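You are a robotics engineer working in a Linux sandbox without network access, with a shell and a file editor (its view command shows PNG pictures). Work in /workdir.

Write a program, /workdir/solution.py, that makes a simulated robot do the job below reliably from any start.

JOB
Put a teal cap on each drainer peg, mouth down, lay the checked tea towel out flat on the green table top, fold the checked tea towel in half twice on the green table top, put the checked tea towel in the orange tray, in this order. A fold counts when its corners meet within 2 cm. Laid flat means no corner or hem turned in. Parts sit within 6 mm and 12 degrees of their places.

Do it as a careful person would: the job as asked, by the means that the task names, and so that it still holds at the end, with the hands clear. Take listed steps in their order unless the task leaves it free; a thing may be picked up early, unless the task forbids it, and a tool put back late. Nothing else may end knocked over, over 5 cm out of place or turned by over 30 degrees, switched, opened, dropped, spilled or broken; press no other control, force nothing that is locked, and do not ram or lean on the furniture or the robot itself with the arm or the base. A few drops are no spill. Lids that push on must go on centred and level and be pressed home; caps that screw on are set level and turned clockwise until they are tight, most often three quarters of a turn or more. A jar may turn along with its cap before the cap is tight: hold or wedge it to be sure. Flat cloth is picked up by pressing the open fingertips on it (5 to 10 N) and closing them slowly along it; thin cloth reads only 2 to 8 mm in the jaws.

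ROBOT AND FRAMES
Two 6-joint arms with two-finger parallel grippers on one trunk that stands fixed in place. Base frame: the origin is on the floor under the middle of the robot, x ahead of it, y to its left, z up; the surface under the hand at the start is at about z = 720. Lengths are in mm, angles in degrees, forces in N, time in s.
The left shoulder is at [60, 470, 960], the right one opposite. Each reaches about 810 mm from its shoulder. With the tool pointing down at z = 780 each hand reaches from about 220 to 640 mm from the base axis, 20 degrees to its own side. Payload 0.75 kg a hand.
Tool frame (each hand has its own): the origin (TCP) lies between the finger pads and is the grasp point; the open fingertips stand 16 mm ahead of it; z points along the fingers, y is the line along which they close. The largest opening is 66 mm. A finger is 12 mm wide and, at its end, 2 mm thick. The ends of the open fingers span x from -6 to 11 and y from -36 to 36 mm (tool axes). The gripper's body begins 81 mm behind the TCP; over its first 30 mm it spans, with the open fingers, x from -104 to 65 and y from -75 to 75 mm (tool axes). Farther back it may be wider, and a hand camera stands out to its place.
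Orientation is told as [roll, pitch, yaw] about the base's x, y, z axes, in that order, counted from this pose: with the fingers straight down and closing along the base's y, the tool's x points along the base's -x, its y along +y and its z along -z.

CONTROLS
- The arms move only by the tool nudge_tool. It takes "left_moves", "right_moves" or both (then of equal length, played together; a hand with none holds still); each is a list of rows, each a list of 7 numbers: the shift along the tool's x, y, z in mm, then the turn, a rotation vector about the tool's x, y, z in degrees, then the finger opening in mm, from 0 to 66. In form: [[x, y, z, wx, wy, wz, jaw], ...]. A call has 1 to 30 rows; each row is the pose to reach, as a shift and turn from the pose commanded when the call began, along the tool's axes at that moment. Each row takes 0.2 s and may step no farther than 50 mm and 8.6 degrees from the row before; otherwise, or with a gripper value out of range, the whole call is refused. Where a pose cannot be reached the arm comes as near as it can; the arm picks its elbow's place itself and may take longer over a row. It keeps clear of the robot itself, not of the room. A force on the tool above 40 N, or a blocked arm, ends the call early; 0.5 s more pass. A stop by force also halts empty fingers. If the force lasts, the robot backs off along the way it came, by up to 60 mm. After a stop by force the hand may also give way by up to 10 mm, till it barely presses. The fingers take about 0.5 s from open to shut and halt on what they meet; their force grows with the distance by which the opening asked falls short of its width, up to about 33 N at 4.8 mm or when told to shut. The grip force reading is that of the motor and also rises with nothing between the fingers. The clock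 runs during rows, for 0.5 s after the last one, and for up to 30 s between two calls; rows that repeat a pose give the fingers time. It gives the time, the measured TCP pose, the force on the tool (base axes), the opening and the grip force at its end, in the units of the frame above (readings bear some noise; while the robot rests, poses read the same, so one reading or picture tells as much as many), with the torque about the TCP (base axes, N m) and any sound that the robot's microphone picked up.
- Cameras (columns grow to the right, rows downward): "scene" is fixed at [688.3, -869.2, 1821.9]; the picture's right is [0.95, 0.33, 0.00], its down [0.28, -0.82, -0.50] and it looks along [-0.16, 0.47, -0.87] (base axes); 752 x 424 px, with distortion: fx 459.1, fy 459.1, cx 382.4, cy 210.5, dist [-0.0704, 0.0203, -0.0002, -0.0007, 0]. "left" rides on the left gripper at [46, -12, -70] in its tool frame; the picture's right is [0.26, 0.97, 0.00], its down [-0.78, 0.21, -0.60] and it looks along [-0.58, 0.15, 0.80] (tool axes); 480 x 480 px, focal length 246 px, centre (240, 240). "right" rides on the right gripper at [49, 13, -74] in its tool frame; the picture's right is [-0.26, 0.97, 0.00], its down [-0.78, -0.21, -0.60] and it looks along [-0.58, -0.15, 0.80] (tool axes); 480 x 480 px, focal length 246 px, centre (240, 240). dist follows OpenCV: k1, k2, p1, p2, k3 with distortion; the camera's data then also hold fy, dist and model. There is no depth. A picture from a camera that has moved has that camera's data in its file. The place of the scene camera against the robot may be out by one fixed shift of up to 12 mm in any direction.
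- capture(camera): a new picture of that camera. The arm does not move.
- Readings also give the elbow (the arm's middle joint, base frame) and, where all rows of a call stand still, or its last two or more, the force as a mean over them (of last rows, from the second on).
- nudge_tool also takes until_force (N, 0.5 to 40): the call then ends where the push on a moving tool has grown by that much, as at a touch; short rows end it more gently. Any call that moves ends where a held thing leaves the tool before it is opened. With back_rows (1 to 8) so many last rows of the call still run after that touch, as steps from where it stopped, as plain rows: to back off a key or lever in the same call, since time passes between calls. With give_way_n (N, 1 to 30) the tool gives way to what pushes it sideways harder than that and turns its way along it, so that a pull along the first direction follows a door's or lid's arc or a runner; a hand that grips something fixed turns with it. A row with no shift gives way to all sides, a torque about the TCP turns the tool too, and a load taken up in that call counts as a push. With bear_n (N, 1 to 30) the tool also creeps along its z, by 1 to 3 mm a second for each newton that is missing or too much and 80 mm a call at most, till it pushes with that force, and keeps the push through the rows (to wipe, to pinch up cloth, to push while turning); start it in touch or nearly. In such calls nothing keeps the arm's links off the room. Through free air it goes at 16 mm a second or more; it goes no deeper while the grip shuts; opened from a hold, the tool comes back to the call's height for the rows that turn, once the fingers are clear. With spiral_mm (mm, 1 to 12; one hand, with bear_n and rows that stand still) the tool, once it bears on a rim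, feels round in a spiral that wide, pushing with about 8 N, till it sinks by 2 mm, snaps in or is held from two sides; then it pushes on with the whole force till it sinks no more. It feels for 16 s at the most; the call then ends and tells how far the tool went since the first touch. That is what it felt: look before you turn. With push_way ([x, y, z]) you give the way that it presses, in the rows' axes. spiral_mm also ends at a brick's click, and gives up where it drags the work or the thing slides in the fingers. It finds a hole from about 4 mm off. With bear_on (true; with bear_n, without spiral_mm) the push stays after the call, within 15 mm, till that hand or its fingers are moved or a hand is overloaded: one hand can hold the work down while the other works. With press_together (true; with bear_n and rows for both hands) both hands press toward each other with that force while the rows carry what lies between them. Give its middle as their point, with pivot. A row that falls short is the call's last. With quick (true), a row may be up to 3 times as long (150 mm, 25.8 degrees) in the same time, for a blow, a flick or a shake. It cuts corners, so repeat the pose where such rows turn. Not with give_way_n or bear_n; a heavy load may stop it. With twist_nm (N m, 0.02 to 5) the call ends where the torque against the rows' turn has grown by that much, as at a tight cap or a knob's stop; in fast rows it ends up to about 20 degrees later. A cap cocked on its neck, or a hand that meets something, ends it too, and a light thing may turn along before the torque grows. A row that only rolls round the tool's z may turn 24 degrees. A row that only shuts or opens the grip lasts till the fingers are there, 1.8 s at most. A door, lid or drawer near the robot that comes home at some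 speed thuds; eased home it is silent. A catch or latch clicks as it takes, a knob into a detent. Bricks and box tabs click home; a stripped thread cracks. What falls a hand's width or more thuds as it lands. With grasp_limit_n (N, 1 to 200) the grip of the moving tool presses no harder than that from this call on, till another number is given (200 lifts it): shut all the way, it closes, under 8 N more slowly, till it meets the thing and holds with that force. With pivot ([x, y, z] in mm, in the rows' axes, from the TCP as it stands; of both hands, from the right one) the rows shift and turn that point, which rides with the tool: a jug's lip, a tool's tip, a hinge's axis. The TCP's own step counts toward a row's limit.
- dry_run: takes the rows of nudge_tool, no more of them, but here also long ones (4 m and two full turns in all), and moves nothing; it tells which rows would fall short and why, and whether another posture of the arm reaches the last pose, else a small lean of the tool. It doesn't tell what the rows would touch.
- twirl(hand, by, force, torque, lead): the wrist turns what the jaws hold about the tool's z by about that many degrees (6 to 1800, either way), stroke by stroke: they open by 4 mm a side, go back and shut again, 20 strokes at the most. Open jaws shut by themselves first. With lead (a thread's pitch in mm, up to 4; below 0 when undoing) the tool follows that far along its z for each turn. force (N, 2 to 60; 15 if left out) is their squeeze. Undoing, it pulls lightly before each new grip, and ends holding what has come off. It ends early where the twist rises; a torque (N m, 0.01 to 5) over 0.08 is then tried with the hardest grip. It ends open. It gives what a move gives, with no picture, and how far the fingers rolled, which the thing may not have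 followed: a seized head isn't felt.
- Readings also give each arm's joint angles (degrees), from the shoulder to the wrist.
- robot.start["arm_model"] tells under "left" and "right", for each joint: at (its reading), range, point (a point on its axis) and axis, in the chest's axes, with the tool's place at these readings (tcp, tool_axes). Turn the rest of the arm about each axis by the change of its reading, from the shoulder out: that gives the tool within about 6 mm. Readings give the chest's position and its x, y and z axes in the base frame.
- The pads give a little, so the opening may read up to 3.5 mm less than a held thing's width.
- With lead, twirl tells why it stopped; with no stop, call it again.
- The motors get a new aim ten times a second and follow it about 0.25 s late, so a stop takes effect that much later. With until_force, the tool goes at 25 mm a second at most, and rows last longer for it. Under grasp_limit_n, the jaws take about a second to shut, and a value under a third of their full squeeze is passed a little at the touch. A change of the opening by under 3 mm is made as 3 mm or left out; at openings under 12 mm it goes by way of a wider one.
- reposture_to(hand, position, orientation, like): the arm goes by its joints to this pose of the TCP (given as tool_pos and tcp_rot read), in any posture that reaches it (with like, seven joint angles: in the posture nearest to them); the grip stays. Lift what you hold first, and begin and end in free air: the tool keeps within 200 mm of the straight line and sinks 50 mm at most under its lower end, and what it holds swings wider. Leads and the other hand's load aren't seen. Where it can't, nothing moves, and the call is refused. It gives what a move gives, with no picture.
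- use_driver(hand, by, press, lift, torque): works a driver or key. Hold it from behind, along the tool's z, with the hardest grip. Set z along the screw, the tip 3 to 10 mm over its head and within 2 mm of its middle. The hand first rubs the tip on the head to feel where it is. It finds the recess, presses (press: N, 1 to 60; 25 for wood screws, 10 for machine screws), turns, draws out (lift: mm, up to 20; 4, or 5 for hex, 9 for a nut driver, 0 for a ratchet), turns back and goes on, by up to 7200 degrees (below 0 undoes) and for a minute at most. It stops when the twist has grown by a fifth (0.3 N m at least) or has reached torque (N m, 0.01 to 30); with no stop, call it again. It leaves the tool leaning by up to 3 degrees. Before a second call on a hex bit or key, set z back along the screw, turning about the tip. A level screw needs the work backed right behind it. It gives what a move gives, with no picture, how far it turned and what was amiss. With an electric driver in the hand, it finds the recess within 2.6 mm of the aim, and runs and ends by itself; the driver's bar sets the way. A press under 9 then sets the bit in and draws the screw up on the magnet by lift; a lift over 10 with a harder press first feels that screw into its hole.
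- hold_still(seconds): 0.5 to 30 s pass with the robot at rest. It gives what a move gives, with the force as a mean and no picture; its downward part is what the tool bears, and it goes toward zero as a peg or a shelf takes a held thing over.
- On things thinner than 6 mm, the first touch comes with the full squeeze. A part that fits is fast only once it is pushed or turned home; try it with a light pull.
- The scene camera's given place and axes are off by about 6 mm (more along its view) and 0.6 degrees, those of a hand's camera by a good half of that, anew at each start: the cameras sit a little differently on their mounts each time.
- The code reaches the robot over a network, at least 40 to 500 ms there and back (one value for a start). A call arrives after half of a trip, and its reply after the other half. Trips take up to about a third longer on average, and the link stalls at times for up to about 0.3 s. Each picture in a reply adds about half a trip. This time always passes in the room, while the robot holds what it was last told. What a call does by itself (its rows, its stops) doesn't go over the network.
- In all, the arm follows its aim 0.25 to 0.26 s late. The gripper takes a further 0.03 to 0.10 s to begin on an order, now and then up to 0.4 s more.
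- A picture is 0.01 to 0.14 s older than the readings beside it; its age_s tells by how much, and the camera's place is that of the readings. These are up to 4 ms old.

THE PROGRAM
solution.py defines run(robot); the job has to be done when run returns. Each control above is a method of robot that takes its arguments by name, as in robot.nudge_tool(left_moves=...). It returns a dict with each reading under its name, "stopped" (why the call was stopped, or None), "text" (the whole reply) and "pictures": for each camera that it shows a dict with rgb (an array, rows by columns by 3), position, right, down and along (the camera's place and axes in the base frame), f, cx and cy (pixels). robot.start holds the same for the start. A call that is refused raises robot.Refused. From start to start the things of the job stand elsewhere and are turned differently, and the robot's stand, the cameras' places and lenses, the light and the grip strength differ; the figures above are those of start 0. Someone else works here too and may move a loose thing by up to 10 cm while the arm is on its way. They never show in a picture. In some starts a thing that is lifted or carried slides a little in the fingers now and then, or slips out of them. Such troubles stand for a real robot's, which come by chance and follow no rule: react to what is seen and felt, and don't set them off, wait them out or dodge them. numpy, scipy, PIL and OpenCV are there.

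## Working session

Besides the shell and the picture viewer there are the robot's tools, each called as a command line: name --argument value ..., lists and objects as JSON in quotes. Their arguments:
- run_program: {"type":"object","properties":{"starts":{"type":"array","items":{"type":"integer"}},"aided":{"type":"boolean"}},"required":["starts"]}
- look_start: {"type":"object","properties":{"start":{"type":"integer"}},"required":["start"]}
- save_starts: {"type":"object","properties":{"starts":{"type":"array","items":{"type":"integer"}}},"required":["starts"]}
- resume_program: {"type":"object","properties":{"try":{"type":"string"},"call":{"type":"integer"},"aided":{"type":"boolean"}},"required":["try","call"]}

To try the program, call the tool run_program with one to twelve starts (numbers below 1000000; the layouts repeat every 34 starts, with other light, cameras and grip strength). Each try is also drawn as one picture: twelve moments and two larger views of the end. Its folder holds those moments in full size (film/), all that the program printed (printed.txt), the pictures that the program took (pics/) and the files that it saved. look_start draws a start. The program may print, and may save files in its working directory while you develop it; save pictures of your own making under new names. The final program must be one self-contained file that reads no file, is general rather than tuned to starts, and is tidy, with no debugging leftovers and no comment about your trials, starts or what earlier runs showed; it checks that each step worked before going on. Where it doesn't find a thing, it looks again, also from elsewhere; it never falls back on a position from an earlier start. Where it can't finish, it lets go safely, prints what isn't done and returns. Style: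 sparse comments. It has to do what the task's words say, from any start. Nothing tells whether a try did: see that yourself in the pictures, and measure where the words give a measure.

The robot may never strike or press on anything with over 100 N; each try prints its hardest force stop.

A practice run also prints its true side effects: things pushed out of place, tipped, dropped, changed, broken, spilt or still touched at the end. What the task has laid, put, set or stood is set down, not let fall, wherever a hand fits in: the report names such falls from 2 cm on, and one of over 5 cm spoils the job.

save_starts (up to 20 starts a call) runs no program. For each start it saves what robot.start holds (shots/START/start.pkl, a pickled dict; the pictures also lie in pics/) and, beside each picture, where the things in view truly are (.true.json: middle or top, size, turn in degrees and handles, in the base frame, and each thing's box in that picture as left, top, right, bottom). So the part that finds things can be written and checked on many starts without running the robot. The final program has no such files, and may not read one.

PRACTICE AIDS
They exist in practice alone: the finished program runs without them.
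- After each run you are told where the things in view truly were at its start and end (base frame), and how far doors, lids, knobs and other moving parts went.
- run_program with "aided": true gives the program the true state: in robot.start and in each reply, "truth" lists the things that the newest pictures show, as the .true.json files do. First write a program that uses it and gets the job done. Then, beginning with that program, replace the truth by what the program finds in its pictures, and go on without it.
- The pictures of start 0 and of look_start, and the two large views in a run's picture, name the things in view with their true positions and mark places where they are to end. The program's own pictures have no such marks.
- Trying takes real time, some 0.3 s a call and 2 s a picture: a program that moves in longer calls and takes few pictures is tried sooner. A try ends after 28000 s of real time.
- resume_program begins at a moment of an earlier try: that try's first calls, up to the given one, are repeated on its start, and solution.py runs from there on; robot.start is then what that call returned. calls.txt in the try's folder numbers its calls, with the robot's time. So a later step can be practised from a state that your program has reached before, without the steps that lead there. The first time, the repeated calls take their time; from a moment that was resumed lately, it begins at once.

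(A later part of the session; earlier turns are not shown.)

run_program --starts '[1,2,3,6,8,10,11,15]' --aided true

```text
start 1: the program ran to its end; ended at 367 s after 183 calls; force stops 2, the hardest at 43 N; side effects: none; picture: runs/028_start1/film.png
truly, at the start (base frame, mm): teal bottle cap middle [285.0, -468.0, 734.0], turned -90.0 degrees; teal bottle cap middle [275.0, -409.0, 734.0], turned -40.0 degrees; teal bottle cap middle [285.0, -350.0, 734.0], turned 10.0 degrees; teal bottle cap middle [275.0, -291.0, 734.0], turned 60.0 degrees; teal bottle cap middle [285.0, -232.0, 734.0], turned 110.0 degrees; checked tea towel middle [418.0, 239.0, 720.0], its own corners [[165.0, 168.0, 673.0], [573.0, 13.0, 722.0], [690.0, 307.0, 721.0], [254.0, 462.0, 721.0]], 100% lying open; orange tray top [563.0, -350.0, 724.0], turned 0.0 degrees; cap drainer middle [370.0, -350.0, 746.0], turned 0.0 degrees; draining board middle [328.0, -350.0, 724.0], turned 0.0 degrees; orange tray middle [563.0, -350.0, 735.0], turned 0.0 degrees; folded yellow t-shirt middle [421.0, -638.0, 751.0], turned -89.0 degrees; folded yellow t-shirt middle [419.0, -635.0, 730.0], turned -91.0 degrees
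truly, at the end (base frame, mm): teal bottle cap middle [285.0, -468.0, 734.0], turned -90.0 degrees; teal bottle cap middle [275.0, -409.0, 734.0], turned -40.0 degrees; teal bottle cap middle [285.0, -350.0, 734.0], turned 10.0 degrees; teal bottle cap middle [275.0, -291.0, 734.0], turned 60.0 degrees; teal bottle cap middle [285.0, -232.0, 734.0], turned 110.0 degrees; checked tea towel middle [560.0, -300.0, 736.0], its own corners [[633.0, -219.0, 753.0], [672.0, -263.0, 728.0], [659.0, -135.0, 721.0], [551.0, -478.0, 742.0]], 35% lying open; green table top top [498.0, -150.0, 720.0], turned -90.0 degrees; orange tray top [565.0, -390.0, 724.0], turned 1.0 degrees; cap drainer middle [370.0, -350.0, 746.0], turned 0.0 degrees; draining board middle [328.0, -350.0, 724.0], turned 0.0 degrees; folded yellow t-shirt middle [421.0, -639.0, 751.0], turned -89.0 degrees; folded yellow t-shirt middle [419.0, -636.0, 730.0], turned -92.0 degrees; orange tray middle [565.0, -390.0, 735.0], turned 1.0 degrees

start 2: the program ran to its end; ended at 35 s after 24 calls; force stops 0; side effects: none; picture: runs/028_start2/film.png
truly, at the start (base frame, mm): teal bottle cap middle [285.0, -468.0, 734.0], turned -90.0 degrees; teal bottle cap middle [275.0, -409.0, 734.0], turned -40.0 degrees; teal bottle cap middle [285.0, -350.0, 734.0], turned 10.0 degrees; teal bottle cap middle [275.0, -291.0, 734.0], turned 60.0 degrees; teal bottle cap middle [285.0, -232.0, 734.0], turned 110.0 degrees; checked tea towel middle [403.0, 267.0, 720.0], its own corners [[173.0, 186.0, 658.0], [566.0, 47.0, 722.0], [672.0, 346.0, 721.0], [231.0, 474.0, 698.0]], 100% lying open; green table top top [498.0, -150.0, 720.0], turned -90.0 degrees; orange tray top [563.0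, -350.0, 724.0], turned 0.0 degrees; cap drainer middle [370.0, -350.0, 746.0], turned 0.0 degrees; draining board middle [328.0, -350.0, 724.0], turned 0.0 degrees; orange tray middle [563.0, -350.0, 735.0], turned 0.0 degrees; folded yellow t-shirt middle [421.0, -638.0, 751.0], turned -89.0 degrees; folded yellow t-shirt middle [419.0, -635.0, 730.0], turned -91.0 degrees
truly, at the end (base frame, mm): teal bottle cap middle [285.0, -468.0, 734.0], turned -90.0 degrees; teal bottle cap middle [275.0, -409.0, 734.0], turned -40.0 degrees; teal bottle cap middle [285.0, -350.0, 734.0], turned 10.0 degrees; teal bottle cap middle [275.0, -291.0, 734.0], turned 60.0 degrees; teal bottle cap middle [285.0, -232.0, 734.0], turned 110.0 degrees; checked tea towel middle [403.0, 267.0, 720.0], its own corners [[173.0, 186.0, 658.0], [566.0, 47.0, 722.0], [672.0, 346.0, 721.0], [231.0, 474.0, 698.0]], 100% lying open; green table top top [498.0, -150.0, 720.0], turned -90.0 degrees; orange tray top [563.0, -350.0, 724.0], turned 0.0 degrees; cap drainer middle [370.0, -350.0, 746.0], turned 0.0 degrees; draining board middle [328.0, -350.0, 724.0], turned 0.0 degrees; orange tray middle [563.0, -350.0, 735.0], turned 0.0 degrees

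start 3: the program ran to its end; ended at 322 s after 159 calls; force stops 1, the hardest at 40 N; side effects: none; picture: runs/028_start3/film.png
truly, at the start (base frame, mm): teal bottle cap middle [285.0, -468.0, 734.0], turned -90.0 degrees; teal bottle cap middle [275.0, -409.0, 734.0], turned -40.0 degrees; teal bottle cap middle [285.0, -350.0, 734.0], turned 10.0 degrees; teal bottle cap middle [275.0, -291.0, 734.0], turned 60.0 degrees; teal bottle cap middle [285.0, -232.0, 734.0], turned 110.0 degrees; checked tea towel middle [449.0, 200.0, 721.0], its own corners [[204.0, 46.0, 721.0], [667.0, 34.0, 722.0], [687.0, 349.0, 721.0], [224.0, 362.0, 721.0]], 100% lying open; green table top top [498.0, -150.0, 720.0], turned -90.0 degrees; orange tray top [563.0, -350.0, 724.0], turned 0.0 degrees; cap drainer middle [370.0, -350.0, 746.0], turned 0.0 degrees; draining board middle [328.0, -350.0, 724.0], turned 0.0 degrees; orange tray middle [563.0, -350.0, 735.0], turned 0.0 degrees; folded yellow t-shirt middle [421.0, -638.0, 751.0], turned -89.0 degrees; folded yellow t-shirt middle [419.0, -635.0, 730.0], turned -91.0 degrees
truly, at the end (base frame, mm): teal bottle cap middle [285.0, -468.0, 734.0], turned -90.0 degrees; teal bottle cap middle [275.0, -409.0, 734.0], turned -40.0 degrees; teal bottle cap middle [285.0, -350.0, 734.0], turned 10.0 degrees; teal bottle cap middle [275.0, -291.0, 734.0], turned 60.0 degrees; teal bottle cap middle [285.0, -232.0, 734.0], turned 110.0 degrees; checked tea towel middle [558.0, -386.0, 729.0], its own corners [[648.0, -344.0, 733.0], [632.0, -296.0, 728.0], [634.0, -286.0, 725.0], [630.0, -361.0, 734.0]], 25% lying open; green table top top [498.0, -150.0, 720.0], turned -90.0 degrees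; orange tray top [563.0, -350.0, 724.0], turned 0.0 degrees; cap drainer middle [370.0, -350.0, 746.0], turned 0.0 degrees; draining board middle [328.0, -350.0, 724.0], turned 0.0 degrees; folded yellow t-shirt middle [421.0, -638.0, 751.0], turned -89.0 degrees; folded yellow t-shirt middle [419.0, -635.0, 730.0], turned -91.0 degrees; orange tray middle [563.0, -350.0, 735.0], turned 0.0 degrees

start 6: the program ran to its end; ended at 253 s after 137 calls; force stops 2, the hardest at 43 N; side effects: none; picture: runs/028_start6/film.png
truly, at the start (base frame, mm): teal bottle cap middle [335.0, -518.0, 734.0], turned -90.0 degrees; teal bottle cap middle [325.0, -459.0, 734.0], turned -40.0 degrees; teal bottle cap middle [335.0, -400.0, 734.0], turned 10.0 degrees; teal bottle cap middle [325.0, -341.0, 734.0], turned 60.0 degrees; teal bottle cap middle [335.0, -282.0, 734.0], turned 110.0 degrees; checked tea towel middle [449.0, 215.0, 719.0], its own corners [[224.0, 144.0, 651.0], [604.0, -11.0, 722.0], [721.0, 284.0, 721.0], [285.0, 425.0, 694.0]], 100% lying open; orange tray top [613.0, -400.0, 724.0], turned 0.0 degrees; cap drainer middle [420.0, -400.0, 746.0], turned 0.0 degrees; draining board middle [378.0, -400.0, 724.0], turned 0.0 degrees; folded yellow t-shirt middle [471.0, -688.0, 751.0], turned -89.0 degrees; folded yellow t-shirt middle [469.0, -685.0, 730.0], turned -91.0 degrees; orange tray middle [613.0, -400.0, 735.0], turned 0.0 degrees
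truly, at the end (base frame, mm): teal bottle cap middle [335.0, -518.0, 734.0], turned -90.0 degrees; teal bottle cap middle [325.0, -459.0, 734.0], turned -40.0 degrees; teal bottle cap middle [335.0, -400.0, 734.0], turned 10.0 degrees; teal bottle cap middle [325.0, -341.0, 734.0], turned 60.0 degrees; teal bottle cap middle [335.0, -282.0, 734.0], turned 110.0 degrees; checked tea towel middle [494.0, 14.0, 722.0], its own corners [[254.0, -48.0, 721.0], [707.0, -58.0, 724.0], [722.0, -55.0, 721.0], [270.0, -60.0, 721.0]], 51% lying open; green table top top [548.0, -200.0, 720.0], turned -90.0 degrees; orange tray top [613.0, -400.0, 724.0], turned 0.0 degrees; orange tray middle [613.0, -400.0, 735.0], turned 0.0 degrees; cap drainer middle [420.0, -400.0, 746.0], turned 0.0 degrees; draining board middle [378.0, -400.0, 724.0], turned 0.0 degrees

start 8: the program ran to its end; ended at 312 s after 139 calls; force stops 1, the hardest at 45 N; side effects: none; picture: runs/028_start8/film.png
truly, at the start (base frame, mm): teal bottle cap middle [285.0, -468.0, 734.0], turned -90.0 degrees; teal bottle cap middle [275.0, -409.0, 734.0], turned -40.0 degrees; teal bottle cap middle [285.0, -350.0, 734.0], turned 10.0 degrees; teal bottle cap middle [275.0, -291.0, 734.0], turned 60.0 degrees; teal bottle cap middle [285.0, -232.0, 734.0], turned 110.0 degrees; checked tea towel middle [459.0, 216.0, 721.0], its own corners [[205.0, 77.0, 721.0], [666.0, 37.0, 722.0], [705.0, 351.0, 721.0], [244.0, 391.0, 721.0]], 100% lying open; green table top top [498.0, -150.0, 720.0], turned -90.0 degrees; orange tray top [563.0, -350.0, 724.0], turned 0.0 degrees; cap drainer middle [370.0, -350.0, 746.0], turned 0.0 degrees; draining board middle [328.0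, -350.0, 724.0], turned 0.0 degrees; orange tray middle [563.0, -350.0, 735.0], turned 0.0 degrees; folded yellow t-shirt middle [421.0, -638.0, 751.0], turned -89.0 degrees; folded yellow t-shirt middle [419.0, -635.0, 730.0], turned -91.0 degrees
truly, at the end (base frame, mm): teal bottle cap middle [285.0, -468.0, 734.0], turned -90.0 degrees; teal bottle cap middle [275.0, -409.0, 734.0], turned -40.0 degrees; teal bottle cap middle [285.0, -350.0, 734.0], turned 10.0 degrees; teal bottle cap middle [275.0, -291.0, 734.0], turned 60.0 degrees; teal bottle cap middle [285.0, -232.0, 734.0], turned 110.0 degrees; checked tea towel middle [556.0, -395.0, 730.0], its own corners [[645.0, -319.0, 730.0], [641.0, -305.0, 727.0], [640.0, -288.0, 725.0], [627.0, -346.0, 735.0]], 25% lying open; green table top top [498.0, -150.0, 720.0], turned -90.0 degrees; orange tray top [563.0, -350.0, 724.0], turned 0.0 degrees; cap drainer middle [370.0, -350.0, 746.0], turned 0.0 degrees; draining board middle [328.0, -350.0, 724.0], turned 0.0 degrees; folded yellow t-shirt middle [421.0, -638.0, 751.0], turned -89.0 degrees; folded yellow t-shirt middle [419.0, -635.0, 730.0], turned -91.0 degrees; orange tray middle [563.0, -350.0, 735.0], turned 0.0 degrees

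start 10: the program ran to its end; ended at 266 s after 152 calls; force stops 3, the hardest at 44 N; side effects: none; picture: runs/028_start10/film.png
truly, at the start (base frame, mm): teal bottle cap middle [335.0, -518.0, 734.0], turned -90.0 degrees; teal bottle cap middle [325.0, -459.0, 734.0], turned -40.0 degrees; teal bottle cap middle [335.0, -400.0, 734.0], turned 10.0 degrees; teal bottle cap middle [325.0, -341.0, 734.0], turned 60.0 degrees; teal bottle cap middle [335.0, -282.0, 734.0], turned 110.0 degrees; checked tea towel middle [441.0, 204.0, 719.0], its own corners [[227.0, 19.0, 700.0], [678.0, 68.0, 722.0], [656.0, 384.0, 721.0], [234.0, 333.0, 673.0]], 100% lying open; green table top top [548.0, -200.0, 720.0], turned -90.0 degrees; orange tray top [613.0, -400.0, 724.0], turned 0.0 degrees; cap drainer middle [420.0, -400.0, 746.0], turned 0.0 degrees; draining board middle [378.0, -400.0, 724.0], turned 0.0 degrees; folded yellow t-shirt middle [471.0, -688.0, 751.0], turned -89.0 degrees; orange tray middle [613.0, -400.0, 735.0], turned 0.0 degrees; folded yellow t-shirt middle [469.0, -685.0, 730.0], turned -91.0 degrees
truly, at the end (base frame, mm): teal bottle cap middle [335.0, -518.0, 734.0], turned -90.0 degrees; teal bottle cap middle [325.0, -459.0, 734.0], turned -40.0 degrees; teal bottle cap middle [335.0, -400.0, 734.0], turned 10.0 degrees; teal bottle cap middle [325.0, -341.0, 734.0], turned 60.0 degrees; teal bottle cap middle [335.0, -282.0, 734.0], turned 110.0 degrees; checked tea towel middle [600.0, -426.0, 730.0], its own corners [[628.0, -472.0, 731.0], [678.0, -312.0, 729.0], [678.0, -295.0, 729.0], [561.0, -495.0, 744.0]], 28% lying open; orange tray top [613.0, -400.0, 724.0], turned 0.0 degrees; draining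 board middle [378.0, -400.0, 724.0], turned 0.0 degrees; cap drainer middle [420.0, -400.0, 746.0], turned 0.0 degrees; orange tray middle [613.0, -400.0, 735.0], turned 0.0 degrees; folded yellow t-shirt middle [471.0, -688.0, 751.0], turned -89.0 degrees; folded yellow t-shirt middle [469.0, -685.0, 730.0], turned -91.0 degrees

start 11: the program ran to its end; ended at 232 s after 108 calls; force stops 2, the hardest at 44 N; side effects: none; picture: runs/028_start11/film.png
truly, at the start (base frame, mm): teal bottle cap middle [335.0, -518.0, 734.0], turned -90.0 degrees; teal bottle cap middle [325.0, -459.0, 734.0], turned -40.0 degrees; teal bottle cap middle [335.0, -400.0, 734.0], turned 10.0 degrees; teal bottle cap middle [325.0, -341.0, 734.0], turned 60.0 degrees; teal bottle cap middle [335.0, -282.0, 734.0], turned 110.0 degrees; checked tea towel middle [497.0, 168.0, 721.0], its own corners [[245.0, 26.0, 721.0], [706.0, -8.0, 722.0], [741.0, 306.0, 721.0], [280.0, 340.0, 721.0]], 100% lying open; green table top top [548.0, -200.0, 720.0], turned -90.0 degrees; orange tray top [613.0, -400.0, 724.0], turned 0.0 degrees; draining board middle [378.0, -400.0, 724.0], turned 0.0 degrees; cap drainer middle [420.0, -400.0, 746.0], turned 0.0 degrees; folded yellow t-shirt middle [471.0, -688.0, 751.0], turned -89.0 degrees
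truly, at the end (base frame, mm): teal bottle cap middle [335.0, -518.0, 734.0], turned -90.0 degrees; teal bottle cap middle [325.0, -459.0, 734.0], turned -40.0 degrees; teal bottle cap middle [335.0, -400.0, 734.0], turned 10.0 degrees; teal bottle cap middle [325.0, -341.0, 734.0], turned 60.0 degrees; teal bottle cap middle [335.0, -282.0, 734.0], turned 110.0 degrees; checked tea towel middle [495.0, 13.0, 722.0], its own corners [[253.0, -59.0, 722.0], [715.0, -61.0, 724.0], [727.0, -60.0, 721.0], [266.0, -57.0, 721.0]], 52% lying open; green table top top [548.0, -200.0, 720.0], turned -90.0 degrees; orange tray top [613.0, -400.0, 724.0], turned 0.0 degrees; orange tray middle [613.0, -400.0, 735.0], turned 0.0 degrees; cap drainer middle [420.0, -400.0, 746.0], turned 0.0 degrees; draining board middle [378.0, -400.0, 724.0], turned 0.0 degrees

start 15: the program ran to its end; ended at 327 s after 152 calls; force stops 1, the hardest at 42 N; side effects: none; picture: runs/028_start15/film.png
truly, at the start (base frame, mm): teal bottle cap middle [285.0, -468.0, 734.0], turned -90.0 degrees; teal bottle cap middle [275.0, -409.0, 734.0], turned -40.0 degrees; teal bottle cap middle [285.0, -350.0, 734.0], turned 10.0 degrees; teal bottle cap middle [275.0, -291.0, 734.0], turned 60.0 degrees; teal bottle cap middle [285.0, -232.0, 734.0], turned 110.0 degrees; checked tea towel middle [468.0, 193.0, 721.0], its own corners [[240.0, 15.0, 721.0], [701.0, 50.0, 722.0], [689.0, 366.0, 721.0], [228.0, 331.0, 721.0]], 100% lying open; green table top top [498.0, -150.0, 720.0], turned -90.0 degrees; orange tray top [563.0, -350.0, 724.0], turned 0.0 degrees; cap drainer middle [370.0, -350.0, 746.0], turned 0.0 degrees; draining board middle [328.0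, -350.0, 724.0], turned 0.0 degrees; folded yellow t-shirt middle [421.0, -638.0, 751.0], turned -89.0 degrees; folded yellow t-shirt middle [419.0, -635.0, 730.0], turned -91.0 degrees; orange tray middle [563.0, -350.0, 735.0], turned 0.0 degrees
truly, at the end (base frame, mm): teal bottle cap middle [285.0, -468.0, 734.0], turned -90.0 degrees; teal bottle cap middle [275.0, -409.0, 734.0], turned -40.0 degrees; teal bottle cap middle [285.0, -350.0, 734.0], turned 10.0 degrees; teal bottle cap middle [275.0, -291.0, 734.0], turned 60.0 degrees; teal bottle cap middle [285.0, -232.0, 734.0], turned 110.0 degrees; checked tea towel middle [552.0, -366.0, 735.0], its own corners [[551.0, -221.0, 725.0], [624.0, -267.0, 727.0], [621.0, -250.0, 725.0], [604.0, -379.0, 737.0]], 25% lying open; cap drainer middle [370.0, -350.0, 746.0], turned 0.0 degrees; draining board middle [328.0, -350.0, 724.0], turned 0.0 degrees; folded yellow t-shirt middle [421.0, -638.0, 751.0], turned -89.0 degrees; folded yellow t-shirt middle [419.0, -635.0, 730.0], turned -91.0 degrees; orange tray middle [563.0, -350.0, 735.0], turned 0.0 degrees; door lever middle [139.0, 772.0, 1021.0], turned to -0.0 degrees (shut 0.0, open 40.0)
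truly, parts that move: door lever turns from 0 (shut) to 40 (open) degrees: -0 at the start, -0 to -0 on the way, -0 at the end
```

```bash
cd /workdir && ls dev runs | head -150
```

```text
dev:
base0.py
calib.pkl
calib2.py
calib_study.py
capdbg.py
caps.py
chg.py
cloth.py
cloth_v1.py
clothdbg.py
col.py
core.py
counter.txt
creep.py
crop.py
dbg.py
dbg2.py
e1.py
e10.py
e11.py
e12.py
e13.py
e14.py
e2.py
e3.py
e4.py
e5.py
e6.py
e7.py
e8.py
e9.py
fake.py
fake2.py
fem.py
fing.py
fing2.py
fric.py
fric2.py
hunt.py
hunt2.py
ik.py
ik2.py
lab2.py
layouts.py
ld.py
lookouts.py
main.py
mont.py
resume.txt
snap1.py
sw.py
tr.py
traces.py
variants.txt
x2.py
x3.py

runs:
003_start0
004_start1
004_start2
004_start5
004_start7
005_start1
005_start15
005_start24
005_start31
006_start117
006_start15
006_start49
006_start83
007_start119
007_start153
007_start17
007_start187
007_start51
007_start85
008_start119
008_start153
008_start17
008_start187
008_start51
008_start85
009_start119
009_start17
009_start51
009_start85
010_start119
010_start17
010_start51
010_start85
011_start119
011_start17
011_start51
011_start85
012_start108
012_start12
012_start60
012_start70
013_start12
014_start12
015_start12
016_start12
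017_start12
018_start12
019_start1
019_start12
020_start1
020_start12
020_start20
020_start3
021_start1
021_start12
021_start20
021_start3
022_start13
022_start19
022_start22
022_start26
022_start31
022_start4
022_start6
022_start9
023_start0
024_start19
024_start2
024_start31
024_start4
025_start31
026_start31
027_start1
027_start10
027_start11
027_start15
027_start2
027_start20
027_start27
027_start3
027_start5
027_start6
027_start7
027_start8
028_start1
028_start10
028_start11
028_start15
028_start2
028_start3
028_start6
```

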